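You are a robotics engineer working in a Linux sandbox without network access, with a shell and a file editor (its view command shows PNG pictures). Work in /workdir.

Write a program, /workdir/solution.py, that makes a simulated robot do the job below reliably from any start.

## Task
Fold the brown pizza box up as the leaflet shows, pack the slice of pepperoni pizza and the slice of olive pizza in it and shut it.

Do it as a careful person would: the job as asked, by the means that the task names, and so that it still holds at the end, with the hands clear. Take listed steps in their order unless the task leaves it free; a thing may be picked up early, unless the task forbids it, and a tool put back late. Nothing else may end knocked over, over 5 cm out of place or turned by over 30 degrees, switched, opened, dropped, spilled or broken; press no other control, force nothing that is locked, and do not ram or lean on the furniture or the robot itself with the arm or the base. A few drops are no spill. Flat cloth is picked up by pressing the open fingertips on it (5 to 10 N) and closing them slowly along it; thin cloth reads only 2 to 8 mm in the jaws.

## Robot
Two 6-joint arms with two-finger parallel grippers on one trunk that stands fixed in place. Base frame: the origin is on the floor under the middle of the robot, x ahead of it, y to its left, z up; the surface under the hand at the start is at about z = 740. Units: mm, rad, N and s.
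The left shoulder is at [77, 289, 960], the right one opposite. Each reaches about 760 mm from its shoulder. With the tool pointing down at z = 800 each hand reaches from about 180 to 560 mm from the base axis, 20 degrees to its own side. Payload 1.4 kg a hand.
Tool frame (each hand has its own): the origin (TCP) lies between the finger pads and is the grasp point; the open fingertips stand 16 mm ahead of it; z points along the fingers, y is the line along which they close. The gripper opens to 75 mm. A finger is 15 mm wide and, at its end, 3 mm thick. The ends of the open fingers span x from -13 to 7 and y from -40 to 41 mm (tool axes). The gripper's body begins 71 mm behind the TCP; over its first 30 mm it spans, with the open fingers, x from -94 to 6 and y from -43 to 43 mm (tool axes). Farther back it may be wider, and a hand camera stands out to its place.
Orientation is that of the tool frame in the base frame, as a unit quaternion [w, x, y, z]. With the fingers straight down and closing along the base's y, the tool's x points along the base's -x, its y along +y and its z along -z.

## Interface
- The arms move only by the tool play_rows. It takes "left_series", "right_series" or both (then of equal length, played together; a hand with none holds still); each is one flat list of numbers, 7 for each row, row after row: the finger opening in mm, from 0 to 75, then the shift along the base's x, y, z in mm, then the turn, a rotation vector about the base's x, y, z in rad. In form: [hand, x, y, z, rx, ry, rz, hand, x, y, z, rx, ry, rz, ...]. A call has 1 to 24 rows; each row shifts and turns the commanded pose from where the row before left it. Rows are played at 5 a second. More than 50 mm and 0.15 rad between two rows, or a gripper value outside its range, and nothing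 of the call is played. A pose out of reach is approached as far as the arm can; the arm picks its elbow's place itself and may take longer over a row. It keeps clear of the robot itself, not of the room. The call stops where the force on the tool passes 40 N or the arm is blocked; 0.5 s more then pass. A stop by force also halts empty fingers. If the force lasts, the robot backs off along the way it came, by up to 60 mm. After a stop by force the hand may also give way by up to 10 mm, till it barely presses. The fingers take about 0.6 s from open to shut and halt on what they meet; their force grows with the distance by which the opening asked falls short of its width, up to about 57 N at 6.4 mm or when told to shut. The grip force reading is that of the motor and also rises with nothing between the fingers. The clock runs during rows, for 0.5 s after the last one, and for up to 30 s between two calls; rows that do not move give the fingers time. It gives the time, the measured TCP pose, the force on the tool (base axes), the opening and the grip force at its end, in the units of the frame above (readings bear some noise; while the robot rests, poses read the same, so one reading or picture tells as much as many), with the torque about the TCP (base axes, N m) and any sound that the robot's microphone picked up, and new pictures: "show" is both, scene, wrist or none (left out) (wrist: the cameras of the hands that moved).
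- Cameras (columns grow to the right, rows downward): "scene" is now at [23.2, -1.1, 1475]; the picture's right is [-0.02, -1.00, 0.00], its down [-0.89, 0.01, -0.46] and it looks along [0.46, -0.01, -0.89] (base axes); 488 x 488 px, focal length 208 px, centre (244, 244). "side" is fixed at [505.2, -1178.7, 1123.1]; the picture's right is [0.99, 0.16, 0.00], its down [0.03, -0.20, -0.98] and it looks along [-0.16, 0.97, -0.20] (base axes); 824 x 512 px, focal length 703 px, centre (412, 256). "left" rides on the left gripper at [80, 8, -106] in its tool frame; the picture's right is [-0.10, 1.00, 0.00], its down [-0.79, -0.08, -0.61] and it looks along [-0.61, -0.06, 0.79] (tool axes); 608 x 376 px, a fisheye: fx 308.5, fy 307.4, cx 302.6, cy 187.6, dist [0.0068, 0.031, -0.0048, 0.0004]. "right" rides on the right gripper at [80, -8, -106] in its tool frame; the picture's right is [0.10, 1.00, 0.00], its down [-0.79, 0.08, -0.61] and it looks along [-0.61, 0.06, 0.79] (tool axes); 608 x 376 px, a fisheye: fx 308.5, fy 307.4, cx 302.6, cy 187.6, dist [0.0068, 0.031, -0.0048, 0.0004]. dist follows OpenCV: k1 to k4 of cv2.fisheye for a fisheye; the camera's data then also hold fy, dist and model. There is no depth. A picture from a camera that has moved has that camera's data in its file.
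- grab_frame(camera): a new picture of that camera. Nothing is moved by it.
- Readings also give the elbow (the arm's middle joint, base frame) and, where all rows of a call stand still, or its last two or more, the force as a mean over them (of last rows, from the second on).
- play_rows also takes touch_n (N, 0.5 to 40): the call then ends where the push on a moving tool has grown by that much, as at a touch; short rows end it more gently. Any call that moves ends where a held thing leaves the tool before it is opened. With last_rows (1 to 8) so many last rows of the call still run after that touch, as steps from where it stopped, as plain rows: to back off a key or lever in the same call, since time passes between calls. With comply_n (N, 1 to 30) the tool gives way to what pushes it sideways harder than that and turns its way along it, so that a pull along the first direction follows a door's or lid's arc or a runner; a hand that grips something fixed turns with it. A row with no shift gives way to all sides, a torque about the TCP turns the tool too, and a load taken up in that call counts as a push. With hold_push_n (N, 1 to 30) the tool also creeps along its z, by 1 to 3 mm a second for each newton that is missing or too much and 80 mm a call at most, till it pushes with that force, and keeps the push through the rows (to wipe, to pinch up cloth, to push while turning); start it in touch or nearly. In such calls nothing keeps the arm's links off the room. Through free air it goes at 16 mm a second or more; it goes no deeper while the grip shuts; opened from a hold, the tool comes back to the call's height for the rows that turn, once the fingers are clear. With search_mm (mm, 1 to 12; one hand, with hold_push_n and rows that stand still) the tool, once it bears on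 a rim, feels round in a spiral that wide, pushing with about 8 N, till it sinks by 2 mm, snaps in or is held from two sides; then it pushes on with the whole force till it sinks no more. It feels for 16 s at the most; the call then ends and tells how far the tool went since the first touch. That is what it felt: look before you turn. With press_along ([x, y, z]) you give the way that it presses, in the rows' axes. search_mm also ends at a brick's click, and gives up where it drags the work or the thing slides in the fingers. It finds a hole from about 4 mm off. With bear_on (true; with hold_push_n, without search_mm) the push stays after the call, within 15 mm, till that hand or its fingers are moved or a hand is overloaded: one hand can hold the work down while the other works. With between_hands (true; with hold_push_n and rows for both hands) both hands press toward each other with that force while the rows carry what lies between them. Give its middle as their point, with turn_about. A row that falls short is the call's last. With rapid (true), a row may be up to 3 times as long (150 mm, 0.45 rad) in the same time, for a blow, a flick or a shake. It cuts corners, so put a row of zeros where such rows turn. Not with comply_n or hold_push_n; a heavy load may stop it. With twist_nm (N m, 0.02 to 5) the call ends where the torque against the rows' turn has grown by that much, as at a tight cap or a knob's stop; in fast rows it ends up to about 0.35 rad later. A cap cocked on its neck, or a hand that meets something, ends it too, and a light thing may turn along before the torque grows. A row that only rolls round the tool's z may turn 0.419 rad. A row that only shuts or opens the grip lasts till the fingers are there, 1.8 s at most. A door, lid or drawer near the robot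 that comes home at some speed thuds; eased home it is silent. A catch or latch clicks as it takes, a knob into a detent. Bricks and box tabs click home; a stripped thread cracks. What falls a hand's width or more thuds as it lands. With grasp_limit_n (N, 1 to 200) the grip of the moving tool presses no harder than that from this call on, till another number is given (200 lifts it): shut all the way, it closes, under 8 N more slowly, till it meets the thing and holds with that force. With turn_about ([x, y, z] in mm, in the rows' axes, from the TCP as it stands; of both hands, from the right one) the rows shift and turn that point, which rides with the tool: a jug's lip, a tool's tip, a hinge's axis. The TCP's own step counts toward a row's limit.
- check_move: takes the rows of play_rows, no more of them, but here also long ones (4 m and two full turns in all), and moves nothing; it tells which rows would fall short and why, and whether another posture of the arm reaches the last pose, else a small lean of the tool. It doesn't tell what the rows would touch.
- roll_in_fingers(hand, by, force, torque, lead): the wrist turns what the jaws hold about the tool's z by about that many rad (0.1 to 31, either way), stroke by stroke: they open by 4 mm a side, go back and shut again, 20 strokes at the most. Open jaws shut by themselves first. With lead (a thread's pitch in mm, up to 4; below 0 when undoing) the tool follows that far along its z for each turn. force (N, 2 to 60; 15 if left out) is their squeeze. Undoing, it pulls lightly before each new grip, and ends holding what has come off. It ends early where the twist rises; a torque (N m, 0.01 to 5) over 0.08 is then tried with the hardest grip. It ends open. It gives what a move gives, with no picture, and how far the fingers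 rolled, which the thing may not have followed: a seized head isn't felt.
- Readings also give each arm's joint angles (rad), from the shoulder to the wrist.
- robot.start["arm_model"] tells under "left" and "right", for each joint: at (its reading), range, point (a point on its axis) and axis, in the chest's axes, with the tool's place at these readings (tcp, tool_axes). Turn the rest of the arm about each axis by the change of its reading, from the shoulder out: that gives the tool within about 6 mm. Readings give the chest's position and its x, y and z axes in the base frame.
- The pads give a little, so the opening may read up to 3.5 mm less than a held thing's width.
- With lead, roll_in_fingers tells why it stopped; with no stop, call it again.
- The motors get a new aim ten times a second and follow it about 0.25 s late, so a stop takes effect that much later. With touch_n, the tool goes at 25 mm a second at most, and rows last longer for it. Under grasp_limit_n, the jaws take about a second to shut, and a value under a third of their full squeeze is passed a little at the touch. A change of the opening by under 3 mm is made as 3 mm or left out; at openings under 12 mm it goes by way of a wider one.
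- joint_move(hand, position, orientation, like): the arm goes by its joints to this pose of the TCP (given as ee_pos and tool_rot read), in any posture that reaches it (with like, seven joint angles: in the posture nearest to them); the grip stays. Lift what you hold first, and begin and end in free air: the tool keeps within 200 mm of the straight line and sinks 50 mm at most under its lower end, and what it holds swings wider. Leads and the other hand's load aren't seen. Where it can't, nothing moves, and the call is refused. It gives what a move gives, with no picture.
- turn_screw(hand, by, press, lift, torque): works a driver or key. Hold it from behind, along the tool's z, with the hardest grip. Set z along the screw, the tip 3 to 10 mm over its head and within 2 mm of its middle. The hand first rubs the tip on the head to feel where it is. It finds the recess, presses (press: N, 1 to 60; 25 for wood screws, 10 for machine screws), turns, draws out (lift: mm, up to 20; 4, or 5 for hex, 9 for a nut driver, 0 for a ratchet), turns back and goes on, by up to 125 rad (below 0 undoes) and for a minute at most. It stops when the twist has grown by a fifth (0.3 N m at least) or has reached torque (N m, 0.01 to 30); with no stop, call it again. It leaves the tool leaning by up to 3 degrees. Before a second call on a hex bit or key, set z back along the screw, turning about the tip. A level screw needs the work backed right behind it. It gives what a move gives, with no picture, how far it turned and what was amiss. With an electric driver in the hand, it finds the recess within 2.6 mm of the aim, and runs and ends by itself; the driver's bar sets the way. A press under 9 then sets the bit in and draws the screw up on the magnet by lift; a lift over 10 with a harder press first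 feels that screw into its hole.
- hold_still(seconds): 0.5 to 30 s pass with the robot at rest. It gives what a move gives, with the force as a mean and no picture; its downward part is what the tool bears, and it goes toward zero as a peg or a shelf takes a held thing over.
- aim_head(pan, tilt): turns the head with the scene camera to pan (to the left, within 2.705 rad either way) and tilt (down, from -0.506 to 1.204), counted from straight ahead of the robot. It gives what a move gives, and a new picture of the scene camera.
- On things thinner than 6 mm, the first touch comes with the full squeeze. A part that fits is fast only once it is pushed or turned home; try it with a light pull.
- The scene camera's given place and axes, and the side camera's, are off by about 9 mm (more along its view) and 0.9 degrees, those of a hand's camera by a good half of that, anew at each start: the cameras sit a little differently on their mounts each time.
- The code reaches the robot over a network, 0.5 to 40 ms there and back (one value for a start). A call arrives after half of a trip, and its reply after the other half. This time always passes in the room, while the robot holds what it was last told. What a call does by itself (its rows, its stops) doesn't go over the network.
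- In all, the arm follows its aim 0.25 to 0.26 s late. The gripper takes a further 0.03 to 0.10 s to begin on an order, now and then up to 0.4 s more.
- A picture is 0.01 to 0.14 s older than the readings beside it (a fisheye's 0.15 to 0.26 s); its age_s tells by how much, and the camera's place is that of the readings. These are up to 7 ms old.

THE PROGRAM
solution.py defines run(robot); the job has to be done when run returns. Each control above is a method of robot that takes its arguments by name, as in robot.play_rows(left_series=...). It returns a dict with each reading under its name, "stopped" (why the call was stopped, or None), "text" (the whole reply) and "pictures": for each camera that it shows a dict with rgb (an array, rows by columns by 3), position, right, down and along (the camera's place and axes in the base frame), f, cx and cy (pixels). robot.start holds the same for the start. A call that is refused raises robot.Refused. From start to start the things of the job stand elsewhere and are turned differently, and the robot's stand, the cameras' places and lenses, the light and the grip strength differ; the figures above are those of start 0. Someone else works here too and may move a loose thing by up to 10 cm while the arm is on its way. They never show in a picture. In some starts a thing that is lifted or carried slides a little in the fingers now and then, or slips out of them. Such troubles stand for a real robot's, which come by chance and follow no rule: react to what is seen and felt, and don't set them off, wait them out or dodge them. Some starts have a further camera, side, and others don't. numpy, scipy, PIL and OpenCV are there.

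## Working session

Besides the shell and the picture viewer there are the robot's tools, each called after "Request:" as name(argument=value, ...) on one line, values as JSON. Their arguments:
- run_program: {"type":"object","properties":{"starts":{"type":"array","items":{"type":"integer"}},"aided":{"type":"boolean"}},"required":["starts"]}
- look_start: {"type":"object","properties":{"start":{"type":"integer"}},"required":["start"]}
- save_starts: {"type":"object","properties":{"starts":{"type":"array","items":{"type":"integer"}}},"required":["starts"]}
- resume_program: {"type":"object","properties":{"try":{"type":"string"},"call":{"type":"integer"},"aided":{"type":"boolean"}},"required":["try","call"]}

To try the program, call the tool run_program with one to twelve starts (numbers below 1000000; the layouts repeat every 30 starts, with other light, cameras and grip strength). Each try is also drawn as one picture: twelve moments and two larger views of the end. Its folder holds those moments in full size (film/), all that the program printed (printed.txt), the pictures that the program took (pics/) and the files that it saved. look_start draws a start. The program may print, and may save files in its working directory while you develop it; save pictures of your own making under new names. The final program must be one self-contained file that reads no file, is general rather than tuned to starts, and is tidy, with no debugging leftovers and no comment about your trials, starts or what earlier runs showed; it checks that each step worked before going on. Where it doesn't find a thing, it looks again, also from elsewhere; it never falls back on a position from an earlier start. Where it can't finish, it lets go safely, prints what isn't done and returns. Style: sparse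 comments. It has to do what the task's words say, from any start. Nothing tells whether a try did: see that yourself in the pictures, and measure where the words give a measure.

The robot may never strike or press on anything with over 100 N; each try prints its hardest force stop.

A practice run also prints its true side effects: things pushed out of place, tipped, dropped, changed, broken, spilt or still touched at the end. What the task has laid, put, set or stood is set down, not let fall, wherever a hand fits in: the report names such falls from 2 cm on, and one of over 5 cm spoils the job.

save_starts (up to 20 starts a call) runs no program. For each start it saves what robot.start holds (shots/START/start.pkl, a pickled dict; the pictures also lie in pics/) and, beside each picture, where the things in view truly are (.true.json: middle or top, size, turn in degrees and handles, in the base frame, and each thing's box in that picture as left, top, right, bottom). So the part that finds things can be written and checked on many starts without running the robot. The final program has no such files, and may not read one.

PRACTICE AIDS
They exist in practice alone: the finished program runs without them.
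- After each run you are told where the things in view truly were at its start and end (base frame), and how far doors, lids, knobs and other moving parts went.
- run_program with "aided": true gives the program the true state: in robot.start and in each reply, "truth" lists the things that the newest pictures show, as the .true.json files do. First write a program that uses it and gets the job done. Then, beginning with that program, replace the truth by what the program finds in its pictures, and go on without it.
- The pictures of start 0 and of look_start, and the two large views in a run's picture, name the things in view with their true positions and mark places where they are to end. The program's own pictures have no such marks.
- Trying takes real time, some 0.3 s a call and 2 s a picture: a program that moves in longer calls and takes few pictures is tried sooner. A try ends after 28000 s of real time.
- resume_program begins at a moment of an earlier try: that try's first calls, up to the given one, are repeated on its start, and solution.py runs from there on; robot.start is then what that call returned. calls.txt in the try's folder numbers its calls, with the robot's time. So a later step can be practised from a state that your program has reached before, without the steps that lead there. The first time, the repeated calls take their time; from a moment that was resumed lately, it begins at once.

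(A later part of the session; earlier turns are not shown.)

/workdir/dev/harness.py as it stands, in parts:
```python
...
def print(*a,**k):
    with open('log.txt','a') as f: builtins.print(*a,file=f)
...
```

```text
truly, at the start (base frame, mm): brown pizza box middle [422.0, 230.0, 741.0], turned -5.0 degrees; slice of pepperoni pizza middle [421.0, -167.0, 761.0], turned -48.0 degrees; brown pizza box inside top [422.0, 232.0, 743.0], turned -5.0 degrees; slice of olive pizza middle [337.0, -101.0, 761.0], turned 134.0 degrees; brown pizza box left side middle [312.0, 241.0, 741.0], turned to 0.0 degrees (shut 90.0, open 0.0); brown pizza box left back ear middle [323.0, 355.0, 741.0], turned to 0.0 degrees (shut 90.0, open 0.0); brown pizza box left front ear middle [301.0, 124.0, 741.0], turned to -0.0 degrees (shut 90.0, open 0.0); brown pizza box back wall middle [433.0, 346.0, 741.0], turned to -0.0 degrees (shut 90.0, open 0.0); brown pizza box front wall middle [411.0, 115.0, 741.0], turned to -0.0 degrees (shut 90.0, open 0.0); brown pizza box wall top middle [409.0, 88.0, 741.0], turned to -0.0 degrees (shut 90.0, open 0.0); brown pizza box inner wall middle [406.0, 61.0, 741.0], turned to 0.0 degrees (shut 90.0, open 0.0); brown pizza box left lid wing middle [343.0, 468.0, 741.0], turned to 0.0 degrees (shut 90.0, open 0.0); brown pizza box right side middle [532.0, 220.0, 741.0], turned to 0.0 degrees (shut 90.0, open 0.0); brown pizza box lid middle [443.0, 456.0, 741.0], turned to 0.0 degrees (shut 90.0, open 0.0); brown pizza box right back ear middle [543.0, 335.0, 741.0], turned to 0.0 degrees (shut 90.0, open 0.0); brown pizza box right front ear middle [521.0, 103.0, 741.0], turned to -0.0 degrees (shut 90.0, open 0.0)
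truly, at the end (base frame, mm): brown pizza box middle [338.0, 177.0, 741.0], turned 4.0 degrees; slice of pepperoni pizza middle [343.0, 148.0, 752.0], turned -84.0 degrees; brown pizza box inside top [338.0, 178.0, 743.0], turned 4.0 degrees; slice of olive pizza middle [327.0, 206.0, 752.0], turned 94.0 degrees; brown pizza box left back ear middle [273.0, 261.0, 766.0], turned to 89.4 degrees (shut 90.0, open 0.0); brown pizza box back wall middle [332.0, 269.0, 766.0], turned to 88.0 degrees (shut 90.0, open 0.0); brown pizza box right back ear middle [392.0, 269.0, 765.0], turned to 89.8 degrees (shut 90.0, open 0.0); brown pizza box lid middle [338.0, 183.0, 786.0], turned to 94.2 degrees (shut 90.0, open 0.0); brown pizza box left lid wing middle [257.0, 175.0, 767.0], turned to 93.4 degrees (shut 90.0, open 0.0); brown pizza box left side middle [252.0, 171.0, 766.0], turned to 89.5 degrees (shut 90.0, open 0.0); brown pizza box right lid wing middle [420.0, 186.0, 767.0], turned to 89.9 degrees (shut 90.0, open 0.0); brown pizza box right side middle [424.0, 182.0, 766.0], turned to 90.1 degrees (shut 90.0, open 0.0); wooden serving board middle [379.0, -134.0, 746.0], turned 52.0 degrees
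truly, parts that move: brown pizza box left side turns from 90 (shut) to 0 (open) degrees: 0 at the start, 0 to 131.3 on the way, 89.5 at the end; brown pizza box left back ear turns from 90 (shut) to 0 (open) degrees: 0 at the start, 0 to 172 on the way, 89.4 at the end; brown pizza box left front ear turns from 90 (shut) to 0 (open) degrees: -0 at the start, -0 to 172 on the way, 89.6 at the end; brown pizza box back wall turns from 90 (shut) to 0 (open) degrees: -0 at the start, -0.4 to 90.5 on the way, 88 at the end; brown pizza box front wall turns from 90 (shut) to 0 (open) degrees: -0 at the start, -0.2 to 91.1 on the way, 89.4 at the end; brown pizza box wall top turns from 90 (shut) to 0 (open) degrees: -0 at the start, -0.3 to 98.4 on the way, 89.5 at the end; brown pizza box inner wall turns from 90 (shut) to 0 (open) degrees: 0 at the start, 0 to 108.5 on the way, 89.7 at the end; brown pizza box left lid wing turns from 90 (shut) to 0 (open) degrees: 0 at the start, 0 to 172 on the way, 93.4 at the end
Trouble: stopped in row 8 (right hand): the held thing left the tool; the commanded pose is now the measured one
The box is folded, packed and shut.

start 334: the program ran to its end; ended at 1534 s after 700 calls; force stops 0; side effects: none; picture: runs/140_start334/film.png
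truly, at the start (base frame, mm): brown pizza box middle [374.0, 93.0, 741.0], turned -25.0 degrees; slice of pepperoni pizza middle [311.0, -330.0, 761.0], turned -107.0 degrees; brown pizza box inside top [375.0, 95.0, 743.0], turned -25.0 degrees; slice of olive pizza middle [323.0, -224.0, 761.0], turned 75.0 degrees; brown pizza box left front ear middle [224.0, 35.0, 741.0], turned to -0.0 degrees (shut 90.0, open 0.0); brown pizza box left side middle [274.0, 141.0, 741.0], turned to 0.0 degrees (shut 90.0, open 0.0); brown pizza box front wall middle [324.0, -11.0, 741.0], turned to -0.0 degrees (shut 90.0, open 0.0); brown pizza box wall top middle [312.0, -36.0, 741.0], turned to -0.0 degrees (shut 90.0, open 0.0); brown pizza box inner wall middle [301.0, -60.0, 741.0], turned to 0.0 degrees (shut 90.0, open 0.0); brown pizza box left back ear middle [324.0, 245.0, 741.0], turned to 0.0 degrees (shut 90.0, open 0.0); brown pizza box right front ear middle [423.0, -60.0, 741.0], turned to -0.0 degrees (shut 90.0, open 0.0); brown pizza box back wall middle [424.0, 198.0, 741.0], turned to -0.0 degrees (shut 90.0, open 0.0); brown pizza box right side middle [474.0, 46.0, 741.0], turned to 0.0 degrees (shut 90.0, open 0.0); wooden serving board middle [317.0, -277.0, 746.0], turned -7.0 degrees; brown pizza box right back ear middle [523.0, 150.0, 741.0], turned to 0.0 degrees (shut 90.0, open 0.0); brown pizza box left lid wing middle [382.0, 344.0, 741.0], turned to 0.0 degrees (shut 90.0, open 0.0)
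truly, at the end (base frame, mm): brown pizza box middle [379.0, 62.0, 741.0], turned 19.0 degrees; slice of pepperoni pizza middle [410.0, 85.0, 752.0], turned 49.0 degrees; brown pizza box inside top [378.0, 64.0, 743.0], turned 19.0 degrees; slice of olive pizza middle [348.0, 46.0, 752.0], turned -131.0 degrees; wooden serving board middle [317.0, -277.0, 746.0], turned -7.0 degrees; brown pizza box back wall middle [349.0, 150.0, 766.0], turned to 87.5 degrees (shut 90.0, open 0.0); brown pizza box left back ear middle [294.0, 127.0, 766.0], turned to 89.4 degrees (shut 90.0, open 0.0); brown pizza box right back ear middle [406.0, 165.0, 766.0], turned to 89.4 degrees (shut 90.0, open 0.0)
truly, parts that move: brown pizza box left front ear turns from 90 (shut) to 0 (open) degrees: -0 at the start, -2.6 to 172 on the way, 89.6 at the end; brown pizza box left side turns from 90 (shut) to 0 (open) degrees: 0 at the start, 0 to 135.8 on the way, 89.6 at the end; brown pizza box front wall turns from 90 (shut) to 0 (open) degrees: -0 at the start, -0 to 91.1 on the way, 89.4 at the end; brown pizza box wall top turns from 90 (shut) to 0 (open) degrees: -0 at the start, -0.2 to 97 on the way, 90.1 at the end; brown pizza box inner wall turns from 90 (shut) to 0 (open) degrees: 0 at the start, 0 to 110 on the way, 89.1 at the end; brown pizza box left back ear turns from 90 (shut) to 0 (open) degrees: 0 at the start, -2.6 to 172 on the way, 89.4 at the end; brown pizza box right front ear turns from 90 (shut) to 0 (open) degrees: -0 at the start, -3.9 to 164.2 on the way, 89.6 at the end; brown pizza box back wall turns from 90 (shut) to 0 (open) degrees: -0 at the start, -0.1 to 90.5 on the way, 87.5 at the end
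Trouble: there is no clear way for the right arm
The box is folded, packed and shut.

start 335: the program ran to its end; ended at 1846 s after 798 calls; force stops 0; side effects: none; picture: runs/140_start335/film.png
truly, at the start (base frame, mm): brown pizza box middle [442.0, 63.0, 741.0], turned -17.0 degrees; slice of pepperoni pizza middle [369.0, -365.0, 761.0], turned -105.0 degrees; brown pizza box inside top [443.0, 64.0, 743.0], turned -17.0 degrees; slice of olive pizza middle [377.0, -258.0, 761.0], turned 77.0 degrees; wooden serving board middle [373.0, -312.0, 746.0], turned -5.0 degrees; brown pizza box inner wall middle [393.0, -100.0, 741.0], turned to 0.0 degrees (shut 90.0, open 0.0); brown pizza box wall top middle [400.0, -74.0, 741.0], turned to -0.0 degrees (shut 90.0, open 0.0); brown pizza box left lid wing middle [413.0, 312.0, 741.0], turned to 0.0 degrees (shut 90.0, open 0.0); brown pizza box front wall middle [409.0, -48.0, 741.0], turned to -0.0 degrees (shut 90.0, open 0.0); brown pizza box right front ear middle [514.0, -82.0, 741.0], turned to -0.0 degrees (shut 90.0, open 0.0); brown pizza box left front ear middle [302.0, -17.0, 741.0], turned to -0.0 degrees (shut 90.0, open 0.0); brown pizza box left back ear middle [371.0, 205.0, 741.0], turned to 0.0 degrees (shut 90.0, open 0.0); brown pizza box lid flap middle [540.0, 380.0, 741.0], turned to 0.0 degrees (shut 90.0, open 0.0); brown pizza box lid middle [509.0, 279.0, 741.0], turned to 0.0 degrees (shut 90.0, open 0.0); brown pizza box back wall middle [476.0, 173.0, 741.0], turned to -0.0 degrees (shut 90.0, open 0.0); brown pizza box left side middle [337.0, 95.0, 741.0], turned to 0.0 degrees (shut 90.0, open 0.0)
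truly, at the end (base frame, mm): brown pizza box middle [372.0, 61.0, 741.0], turned 1.0 degrees; slice of pepperoni pizza middle [378.0, 103.0, 752.0], turned -118.0 degrees; brown pizza box inside top [372.0, 62.0, 743.0], turned 1.0 degrees; slice of olive pizza middle [340.0, 51.0, 752.0], turned -148.0 degrees; wooden serving board middle [373.0, -312.0, 746.0], turned -5.0 degrees; brown pizza box left back ear middle [310.0, 148.0, 766.0], turned to 89.5 degrees (shut 90.0, open 0.0); brown pizza box back wall middle [370.0, 153.0, 766.0], turned to 87.5 degrees (shut 90.0, open 0.0); brown pizza box right back ear middle [430.0, 151.0, 765.0], turned to 89.4 degrees (shut 90.0, open 0.0)
truly, parts that move: brown pizza box inner wall turns from 90 (shut) to 0 (open) degrees: 0 at the start, -0.1 to 109.5 on the way, 89.4 at the end; brown pizza box wall top turns from 90 (shut) to 0 (open) degrees: -0 at the start, -0.2 to 98.3 on the way, 89.8 at the end; brown pizza box left lid wing turns from 90 (shut) to 0 (open) degrees: 0 at the start, 0 to 172 on the way, 89.9 at the end; brown pizza box front wall turns from 90 (shut) to 0 (open) degrees: -0 at the start, -0 to 91.3 on the way, 89.4 at the end; brown pizza box right front ear turns from 90 (shut) to 0 (open) degrees: -0 at the start, -4.3 to 166.7 on the way, 89.6 at the end; brown pizza box left front ear turns from 90 (shut) to 0 (open) degrees: -0 at the start, -2.7 to 170 on the way, 89.6 at the end; brown pizza box left back ear turns from 90 (shut) to 0 (open) degrees: 0 at the start, -2.7 to 172 on the way, 89.5 at the end; brown pizza box lid flap turns from 90 (shut) to 0 (open) degrees: 0 at the start, 0 to 114.3 on the way, 85 at the end
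Trouble: stopped in row 13 (right hand): the held thing left the tool; the commanded pose is now the measured one
The box is folded, packed and shut.
```

```bash
cd /workdir; cmp solution.py old/final5.py && echo same; ls runs | grep '^140' ; ls runs/140_start326; ls runs/140_start326/film; cat dev/mont.py
```

```text
same
140_start324
140_start325
140_start326
140_start327
140_start328
140_start329
140_start330
140_start331
140_start332
140_start333
140_start334
140_start335
calls.txt
film
film.png
pics
printed.txt
solution.py
00_0s.png
01_45s.png
02_125s.png
03_244s.png
04_445s.png
05_580s.png
06_706s.png
07_843s.png
08_1099s.png
09_1273s.png
10_1518s.png
11_1602s.png
import sys,os,glob,cv2,numpy as np
out,cols,sc=sys.argv[1],int(sys.argv[2]),float(sys.argv[3])
cv2.imwrite(out,np.zeros((8,8,3),'u1'))
ims=[]
for f in sys.argv[4:]:
    rot=f.endswith('@'); f=f.rstrip('@');crop=None
    if ':' in f: f,c=f.split(':'); crop=[int(x) for x in c.split(',')]
    for g in sorted(glob.glob(f)):
        im=cv2.imread(g)
        if crop: im=im[crop[1]:crop[3],crop[0]:crop[2]]
        if rot: im=im[::-1,::-1].copy()
        s=sc if not ims else min(ims[0].shape[1]/im.shape[1],ims[0].shape[0]/im.shape[0])
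        im=cv2.resize(im,None,fx=s,fy=s,interpolation=cv2.INTER_CUBIC if s>1 else cv2.INTER_AREA)
        cv2.putText(im,g.split('/')[-1][:-4],(3,14),0,.5,(0,0,255),1);ims.append(im)
h=max(i.shape[0] for i in ims);w=max(i.shape[1] for i in ims)
W=np.zeros((h*((len(ims)+cols-1)//cols),w*cols,3),'u1')
for k,i in enumerate(ims): W[k//cols*h:k//cols*h+i.shape[0],k%cols*w:k%cols*w+i.shape[1]]=i
s=min(1,(1.5e6/W.shape[0]/W.shape[1])**.5);cv2.imwrite(out,cv2.resize(W,None,fx=s,fy=s,interpolation=cv2.INTER_AREA))
```

```bash
cd /workdir; python3 -c "
import cv2
for s in (326,327,332,334,335):
    im=cv2.imread(f'runs/140_start{s}/film.png');print(im.shape)
"; for s in 326 327 332 334 335; do ls runs/140_start$s/film | tail -1; ls runs/140_start$s/pics | tail -6 | tr '\n' ' '; echo; done
```

```text
(1000, 1280, 3)
(1000, 1280, 3)
(1000, 1280, 3)
(1000, 1280, 3)
(1000, 1280, 3)
11_1602s.png
776_right.json 776_right.png 803_right.json 803_right.png 805_right.json 805_right.png 
11_1575s.png
740_right.json 740_right.png 770_right.json 770_right.png 772_right.json 772_right.png 
11_1567s.png
761_right.json 761_right.png 789_right.json 789_right.png 791_right.json 791_right.png 
11_1534s.png
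733_right.json 733_right.png 741_right.json 741_right.png 743_right.json 743_right.png 
11_1846s.png
812_right.json 812_right.png 842_right.json 842_right.png 844_right.json 844_right.png 
```

View /workdir/runs/140_start326/film.png

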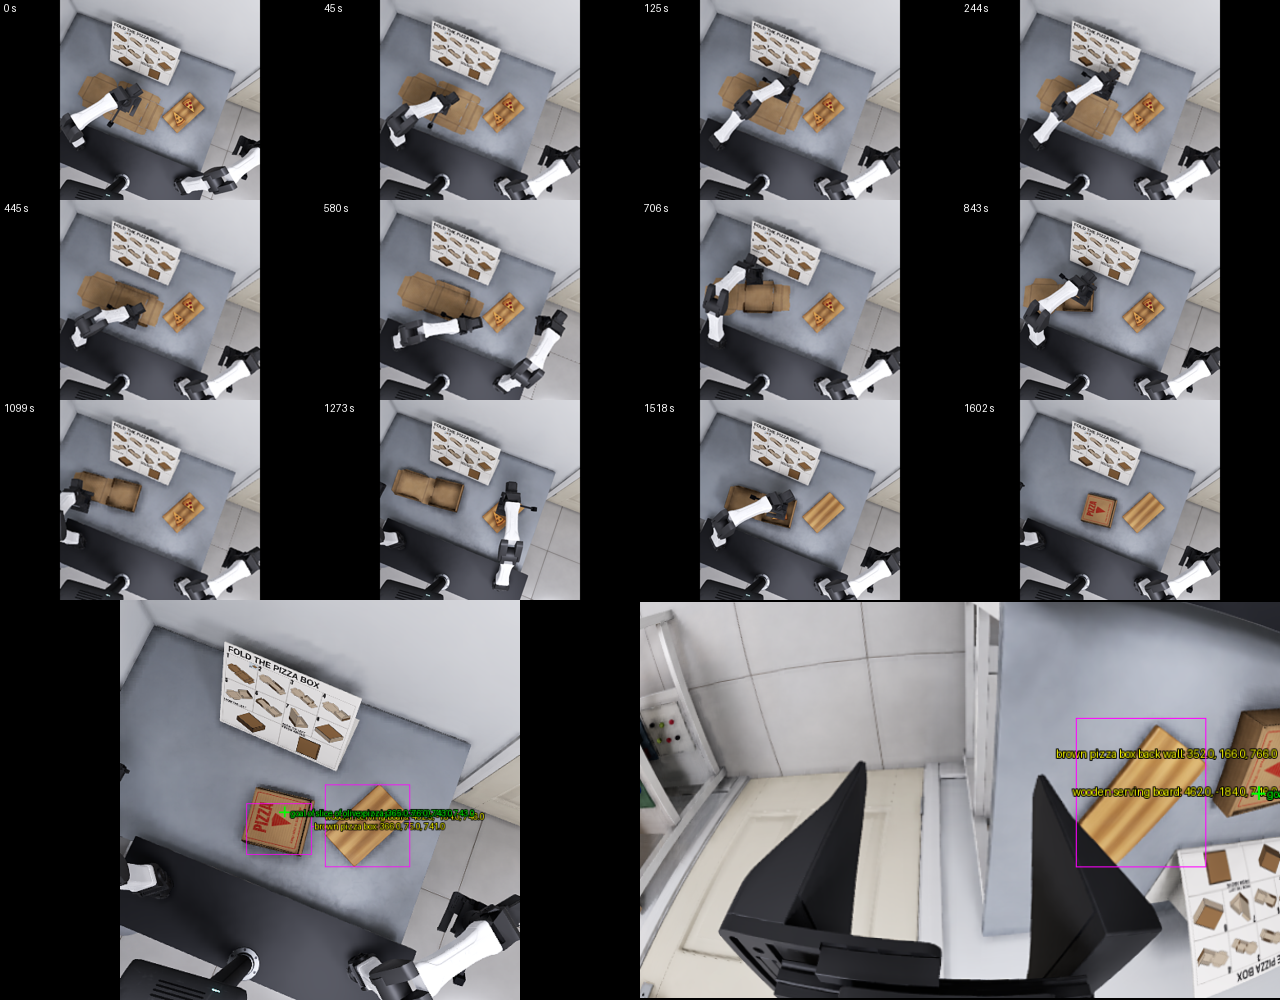

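```bash
cd /workdir; python3 - <<'E'
import cv2,numpy as np,glob
rows=[]
for s in (326,327,332,334,335):
    im=cv2.imread(f'runs/140_start{s}/film.png')
    a=cv2.imread(sorted(glob.glob(f'runs/140_start{s}/film/*.png'))[-1])
    a=cv2.resize(a,None,fx=300/a.shape[0],fy=300/a.shape[0],interpolation=cv2.INTER_AREA)
    ps=sorted(glob.glob(f'runs/140_start{s}/pics/*.png'),key=lambda p:int(p.split('/')[-1].split('_')[0]))
    print(s,[p.split('/')[-1] for p in ps[-6:]],a.shape)
    b=[cv2.imread(p) for p in ps[-2:]]
    b=[cv2.resize(i,(485,300),interpolation=cv2.INTER_AREA) for i in b]
    r=np.hstack([a]+b); cv2.putText(r,str(s),(5,22),0,.8,(0,0,255),2); rows.append(r)
w=max(r.shape[1] for r in rows)
rows=[np.pad(r,((0,0),(0,w-r.shape[1]),(0,0))) for r in rows]
cv2.imwrite('/tmp/m.png',np.vstack(rows))
E
```

```text
326 ['758_left.png', '759_scene.png', '763_right.png', '776_right.png', '803_right.png', '805_right.png'] (300, 480, 3)
327 ['723_left.png', '724_scene.png', '728_right.png', '740_right.png', '770_right.png', '772_right.png'] (300, 480, 3)
332 ['743_left.png', '744_scene.png', '748_right.png', '761_right.png', '789_right.png', '791_right.png'] (300, 480, 3)
334 ['691_right.png', '728_left.png', '729_scene.png', '733_right.png', '741_right.png', '743_right.png'] (300, 480, 3)
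335 ['794_left.png', '795_scene.png', '799_right.png', '812_right.png', '842_right.png', '844_right.png'] (300, 480, 3)
```

View /tmp/m.png

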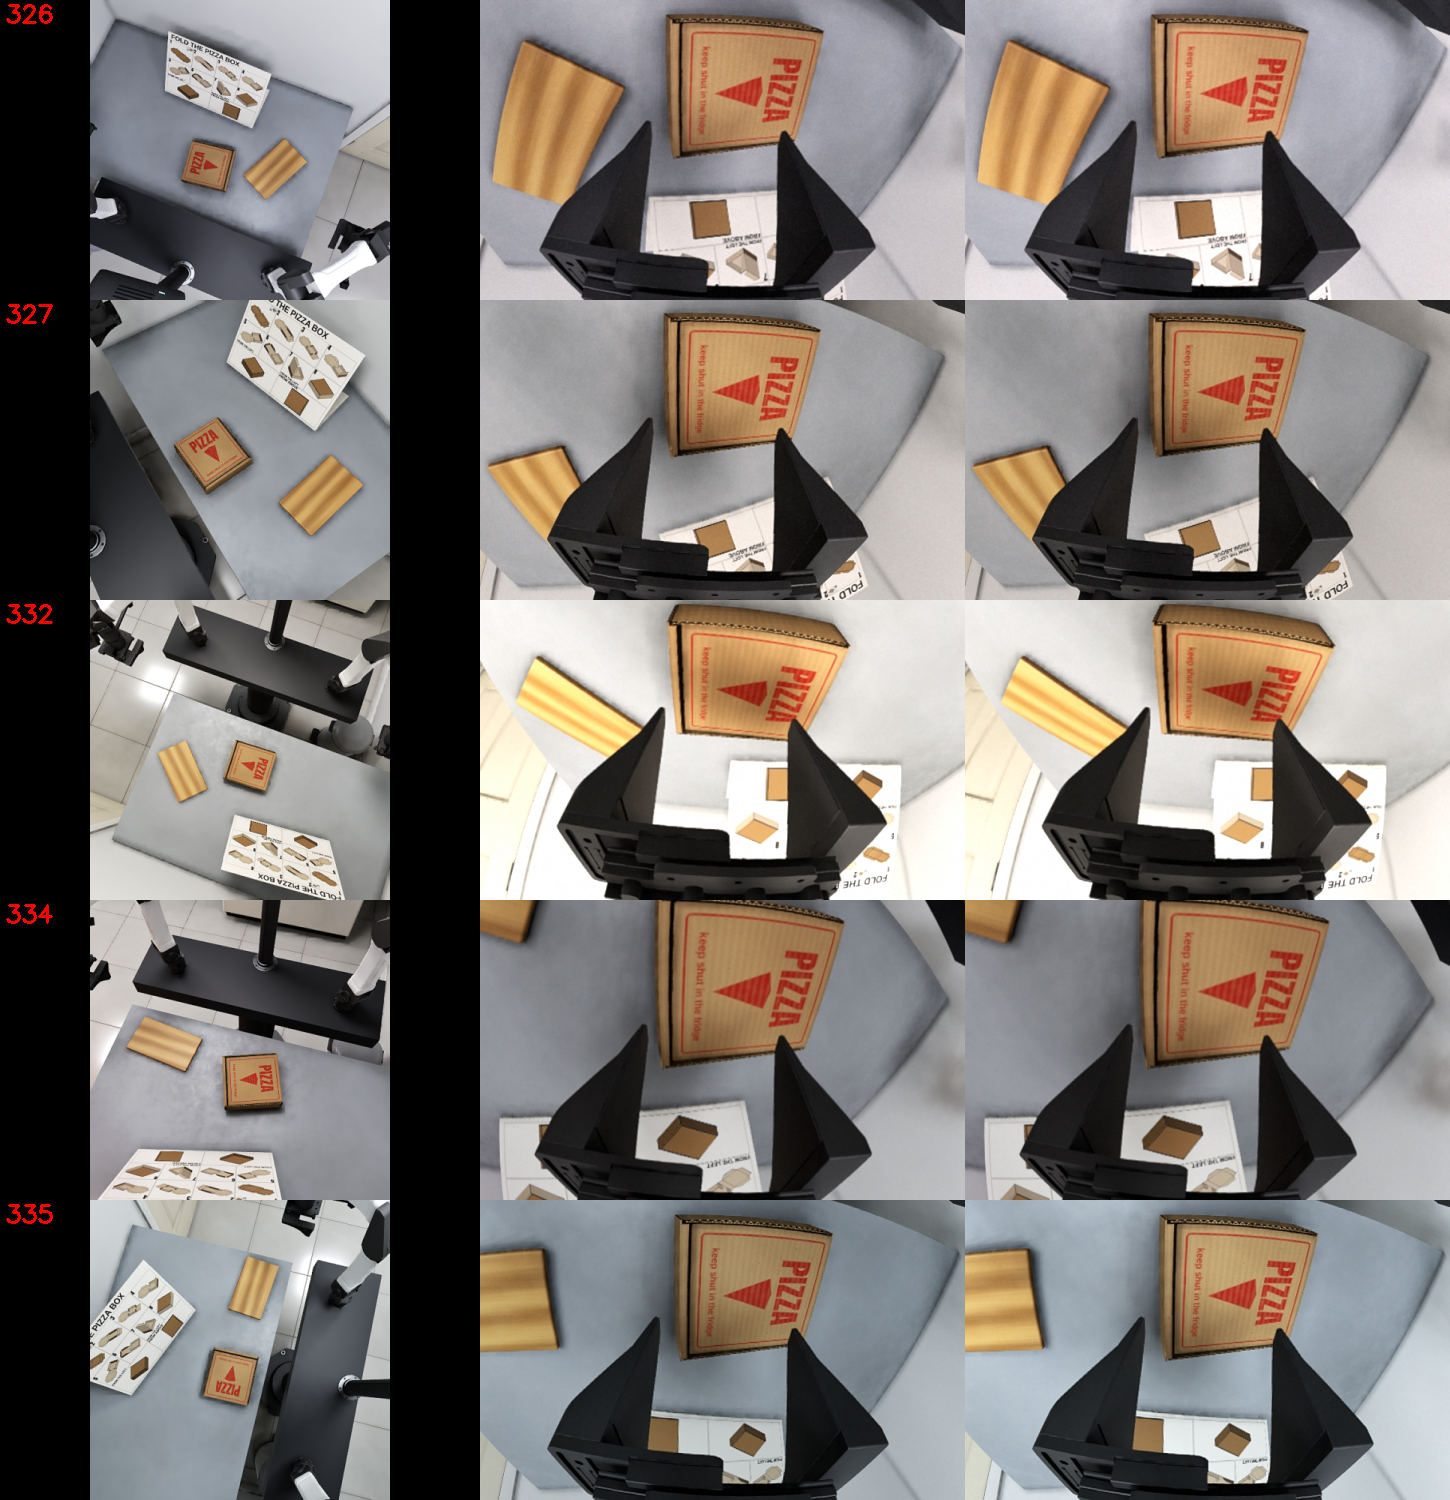

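```bash
cd /workdir; cmp solution.py old/final5.py && echo same; python3 dev/lint.py; grep -nE "open\(|imread|imwrite|pickle|truth|np\.load|np\.save|TODO|debug" solution.py | head; grep -nE "^(import|from) " solution.py; grep -c "#" solution.py; grep -n "#" solution.py | head -60
```

```text
same
attrs never read []
{100: 0, 105: 0, 110: 0, 115: 0, 120: 0}
7:import re
8:from collections import namedtuple
9:from contextlib import contextmanager, suppress
10:from functools import cached_property
11:from itertools import product
13:import cv2
14:import numpy as np
15:from scipy.ndimage import gaussian_filter
16:from scipy.spatial.transform import Rotation
6
87:    # Balls that cover the hand: place in the tool frame, radius, and the finger they ride on.
299:    # Joint offsets, joint gains, backlash, shift of the base, shift and turn of the camera.
454:# How a slice lies: its place, the height of its underside there, and its tilt or squash.
1922:        # The box trails the hand, so it needs more room on the way than at rest.
2649:        # Fingertips that drag on the board stop short of the slice.
2655:        # Jaws that start again in touch overshoot, so the limit is lower from here on.
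```

Request:
run_program(starts=[336,337,338,339,340,341,342,343,344,345,346,347])

```text
start 336: the program ran to its end; ended at 1665 s after 737 calls; force stops 0; side effects: none; picture: runs/141_start336/film.png
truly, at the start (base frame, mm): brown pizza box middle [370.0, 222.0, 741.0], turned 8.0 degrees; slice of pepperoni pizza middle [453.0, -179.0, 761.0], turned -95.0 degrees; brown pizza box inside top [370.0, 224.0, 743.0], turned 8.0 degrees; slice of olive pizza middle [442.0, -73.0, 761.0], turned 87.0 degrees; brown pizza box left front ear middle [276.0, 91.0, 741.0], turned to -0.0 degrees (shut 90.0, open 0.0); brown pizza box left side middle [260.0, 208.0, 741.0], turned to 0.0 degrees (shut 90.0, open 0.0); brown pizza box front wall middle [385.0, 108.0, 741.0], turned to -0.0 degrees (shut 90.0, open 0.0); brown pizza box wall top middle [389.0, 81.0, 741.0], turned to -0.0 degrees (shut 90.0, open 0.0); brown pizza box inner wall middle [392.0, 54.0, 741.0], turned to 0.0 degrees (shut 90.0, open 0.0); brown pizza box left back ear middle [245.0, 322.0, 741.0], turned to 0.0 degrees (shut 90.0, open 0.0); brown pizza box right front ear middle [495.0, 121.0, 741.0], turned to -0.0 degrees (shut 90.0, open 0.0); brown pizza box back wall middle [355.0, 337.0, 741.0], turned to -0.0 degrees (shut 90.0, open 0.0); brown pizza box right side middle [480.0, 237.0, 741.0], turned to 0.0 degrees (shut 90.0, open 0.0); brown pizza box right back ear middle [464.0, 351.0, 741.0], turned to 0.0 degrees (shut 90.0, open 0.0); brown pizza box left lid wing middle [240.0, 437.0, 741.0], turned to 0.0 degrees (shut 90.0, open 0.0); brown pizza box lid middle [340.0, 447.0, 741.0], turned to 0.0 degrees (shut 90.0, open 0.0)
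truly, at the end (base frame, mm): brown pizza box middle [340.0, 117.0, 741.0], turned -6.0 degrees; slice of pepperoni pizza middle [377.0, 122.0, 752.0], turned 24.0 degrees; brown pizza box inside top [340.0, 119.0, 743.0], turned -6.0 degrees; slice of olive pizza middle [332.0, 81.0, 752.0], turned 55.0 degrees; brown pizza box left back ear middle [290.0, 211.0, 766.0], turned to 89.6 degrees (shut 90.0, open 0.0); brown pizza box back wall middle [349.0, 209.0, 766.0], turned to 87.6 degrees (shut 90.0, open 0.0); brown pizza box right back ear middle [408.0, 199.0, 766.0], turned to 89.4 degrees (shut 90.0, open 0.0); brown pizza box left lid wing middle [259.0, 130.0, 767.0], turned to 91.6 degrees (shut 90.0, open 0.0); brown pizza box left side middle [253.0, 126.0, 766.0], turned to 89.6 degrees (shut 90.0, open 0.0); brown pizza box lid middle [340.0, 124.0, 786.0], turned to 94.6 degrees (shut 90.0, open 0.0)
truly, parts that move: brown pizza box left front ear turns from 90 (shut) to 0 (open) degrees: -0 at the start, -4.8 to 170.8 on the way, 89.6 at the end; brown pizza box left side turns from 90 (shut) to 0 (open) degrees: 0 at the start, 0 to 137.9 on the way, 89.6 at the end; brown pizza box front wall turns from 90 (shut) to 0 (open) degrees: -0 at the start, -0 to 90.9 on the way, 89.4 at the end; brown pizza box wall top turns from 90 (shut) to 0 (open) degrees: -0 at the start, -0.3 to 98.4 on the way, 89.6 at the end; brown pizza box inner wall turns from 90 (shut) to 0 (open) degrees: 0 at the start, 0 to 110.2 on the way, 89.5 at the end; brown pizza box left back ear turns from 90 (shut) to 0 (open) degrees: 0 at the start, -4.7 to 172 on the way, 89.6 at the end; brown pizza box right front ear turns from 90 (shut) to 0 (open) degrees: -0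 at the start, -7.7 to 172 on the way, 89.6 at the end; brown pizza box back wall turns from 90 (shut) to 0 (open) degrees: -0 at the start, -0.8 to 90.5 on the way, 87.6 at the end
The box is folded, packed and shut.

start 337: the program ran to its end; ended at 1646 s after 744 calls; force stops 0; side effects: none; picture: runs/141_start337/film.png
truly, at the start (base frame, mm): brown pizza box middle [349.0, 91.0, 741.0], turned -29.0 degrees; slice of pepperoni pizza middle [314.0, -228.0, 761.0], turned 155.0 degrees; brown pizza box inside top [350.0, 92.0, 743.0], turned -29.0 degrees; slice of olive pizza middle [417.0, -255.0, 761.0], turned -23.0 degrees; wooden serving board middle [365.0, -241.0, 746.0], turned -105.0 degrees; brown pizza box left side middle [252.0, 144.0, 741.0], turned to 0.0 degrees (shut 90.0, open 0.0); brown pizza box right front ear middle [389.0, -65.0, 741.0], turned to -0.0 degrees (shut 90.0, open 0.0); brown pizza box inner wall middle [267.0, -58.0, 741.0], turned to 0.0 degrees (shut 90.0, open 0.0); brown pizza box back wall middle [405.0, 192.0, 741.0], turned to -0.0 degrees (shut 90.0, open 0.0); brown pizza box front wall middle [293.0, -11.0, 741.0], turned to -0.0 degrees (shut 90.0, open 0.0); brown pizza box left back ear middle [308.0, 245.0, 741.0], turned to 0.0 degrees (shut 90.0, open 0.0); brown pizza box left front ear middle [195.0, 41.0, 741.0], turned to -0.0 degrees (shut 90.0, open 0.0); brown pizza box wall top middle [280.0, -35.0, 741.0], turned to -0.0 degrees (shut 90.0, open 0.0); brown pizza box right side middle [446.0, 37.0, 741.0], turned to 0.0 degrees (shut 90.0, open 0.0); brown pizza box right back ear middle [501.0, 138.0, 741.0], turned to 0.0 degrees (shut 90.0, open 0.0); brown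 pizza box lid middle [458.0, 289.0, 741.0], turned to 0.0 degrees (shut 90.0, open 0.0)
truly, at the end (base frame, mm): brown pizza box middle [354.0, 93.0, 741.0], turned 2.0 degrees; slice of pepperoni pizza middle [319.0, 82.0, 752.0], turned -146.0 degrees; brown pizza box inside top [354.0, 94.0, 743.0], turned 2.0 degrees; slice of olive pizza middle [389.0, 98.0, 752.0], turned 31.0 degrees; wooden serving board middle [365.0, -241.0, 746.0], turned -105.0 degrees; brown pizza box left back ear middle [291.0, 179.0, 766.0], turned to 89.4 degrees (shut 90.0, open 0.0); brown pizza box back wall middle [351.0, 185.0, 766.0], turned to 87.5 degrees (shut 90.0, open 0.0); brown pizza box right back ear middle [410.0, 183.0, 766.0], turned to 89.4 degrees (shut 90.0, open 0.0); brown pizza box left lid wing middle [272.0, 94.0, 767.0], turned to 89.8 degrees (shut 90.0, open 0.0); brown pizza box lid middle [354.0, 100.0, 786.0], turned to 94.7 degrees (shut 90.0, open 0.0)
truly, parts that move: brown pizza box left side turns from 90 (shut) to 0 (open) degrees: 0 at the start, 0 to 128.7 on the way, 89.6 at the end; brown pizza box right front ear turns from 90 (shut) to 0 (open) degrees: -0 at the start, -1 to 170.5 on the way, 89.6 at the end; brown pizza box inner wall turns from 90 (shut) to 0 (open) degrees: 0 at the start, 0 to 108.7 on the way, 88.5 at the end; brown pizza box back wall turns from 90 (shut) to 0 (open) degrees: -0 at the start, -0.3 to 90.5 on the way, 87.5 at the end; brown pizza box front wall turns from 90 (shut) to 0 (open) degrees: -0 at the start, -0 to 91.3 on the way, 89.4 at the end; brown pizza box left back ear turns from 90 (shut) to 0 (open) degrees: 0 at the start, 0 to 172 on the way, 89.4 at the end; brown pizza box left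 front ear turns from 90 (shut) to 0 (open) degrees: -0 at the start, -0 to 172 on the way, 89.6 at the end; brown pizza box wall top turns from 90 (shut) to 0 (open) degrees: -0 at the start, -0.3 to 98.7 on the way, 90.7 at the end
Trouble: the slice hangs loose
The box is folded, packed and shut.

start 338: the program ran to its end; ended at 1559 s after 714 calls; force stops 0; side effects: none; picture: runs/141_start338/film.png
truly, at the start (base frame, mm): brown pizza box middle [273.0, 264.0, 741.0], turned 13.0 degrees; slice of pepperoni pizza middle [411.0, -168.0, 761.0], turned -115.0 degrees; brown pizza box inside top [272.0, 266.0, 743.0], turned 13.0 degrees; slice of olive pizza middle [438.0, -64.0, 761.0], turned 67.0 degrees; brown pizza box back wall middle [247.0, 377.0, 741.0], turned to -0.0 degrees (shut 90.0, open 0.0); brown pizza box right side middle [381.0, 288.0, 741.0], turned to 0.0 degrees (shut 90.0, open 0.0); brown pizza box left side middle [165.0, 240.0, 741.0], turned to 0.0 degrees (shut 90.0, open 0.0); brown pizza box front wall middle [298.0, 151.0, 741.0], turned to -0.0 degrees (shut 90.0, open 0.0); brown pizza box right back ear middle [355.0, 400.0, 741.0], turned to 0.0 degrees (shut 90.0, open 0.0); brown pizza box left back ear middle [140.0, 352.0, 741.0], turned to 0.0 degrees (shut 90.0, open 0.0); brown pizza box wall top middle [304.0, 124.0, 741.0], turned to -0.0 degrees (shut 90.0, open 0.0); brown pizza box right front ear middle [406.0, 173.0, 741.0], turned to -0.0 degrees (shut 90.0, open 0.0); brown pizza box left front ear middle [190.0, 125.0, 741.0], turned to -0.0 degrees (shut 90.0, open 0.0); brown pizza box inner wall middle [310.0, 98.0, 741.0], turned to 0.0 degrees (shut 90.0, open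 0.0); brown pizza box lid middle [223.0, 485.0, 741.0], turned to 0.0 degrees (shut 90.0, open 0.0); brown pizza box right lid wing middle [321.0, 510.0, 741.0], turned to 0.0 degrees (shut 90.0, open 0.0)
truly, at the end (base frame, mm): brown pizza box middle [336.0, 142.0, 741.0], turned -3.0 degrees; slice of pepperoni pizza middle [314.0, 181.0, 752.0], turned 88.0 degrees; brown pizza box inside top [336.0, 144.0, 743.0], turned -3.0 degrees; slice of olive pizza middle [332.0, 97.0, 752.0], turned 55.0 degrees; brown pizza box left back ear middle [281.0, 234.0, 766.0], turned to 89.4 degrees (shut 90.0, open 0.0); brown pizza box back wall middle [340.0, 235.0, 766.0], turned to 87.5 degrees (shut 90.0, open 0.0); brown pizza box right back ear middle [400.0, 227.0, 766.0], turned to 89.4 degrees (shut 90.0, open 0.0); brown pizza box left lid wing middle [254.0, 151.0, 767.0], turned to 89.2 degrees (shut 90.0, open 0.0); brown pizza box left side middle [249.0, 147.0, 766.0], turned to 89.6 degrees (shut 90.0, open 0.0); brown pizza box lid middle [336.0, 149.0, 786.0], turned to 94.7 degrees (shut 90.0, open 0.0)
truly, parts that move: brown pizza box back wall turns from 90 (shut) to 0 (open) degrees: -0 at the start, -0.9 to 90.5 on the way, 87.5 at the end; brown pizza box right side turns from 90 (shut) to 0 (open) degrees: 0 at the start, 0 to 137.8 on the way, 89.7 at the end; brown pizza box left side turns from 90 (shut) to 0 (open) degrees: 0 at the start, 0 to 137.1 on the way, 89.6 at the end; brown pizza box front wall turns from 90 (shut) to 0 (open) degrees: -0 at the start, -0.2 to 91 on the way, 89.4 at the end; brown pizza box right back ear turns from 90 (shut) to 0 (open) degrees: 0 at the start, -6.1 to 171.7 on the way, 89.4 at the end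; brown pizza box left back ear turns from 90 (shut) to 0 (open) degrees: 0 at the start, -4.7 to 169.4 on the way, 89.4 at the end; brown pizza box wall top turns from 90 (shut) to 0 (open) degrees: -0 at the start, -0.2 to 97.6 on the way, 90.8 at the end; brown pizza box right front ear turns from 90 (shut) to 0 (open) degrees: -0 at the start, -6.1 to 172 on the way, 89.6 at the end
The box is folded, packed and shut.

start 339: the program ran to its end; ended at 1919 s after 880 calls; force stops 0; side effects: none; picture: runs/141_start339/film.png
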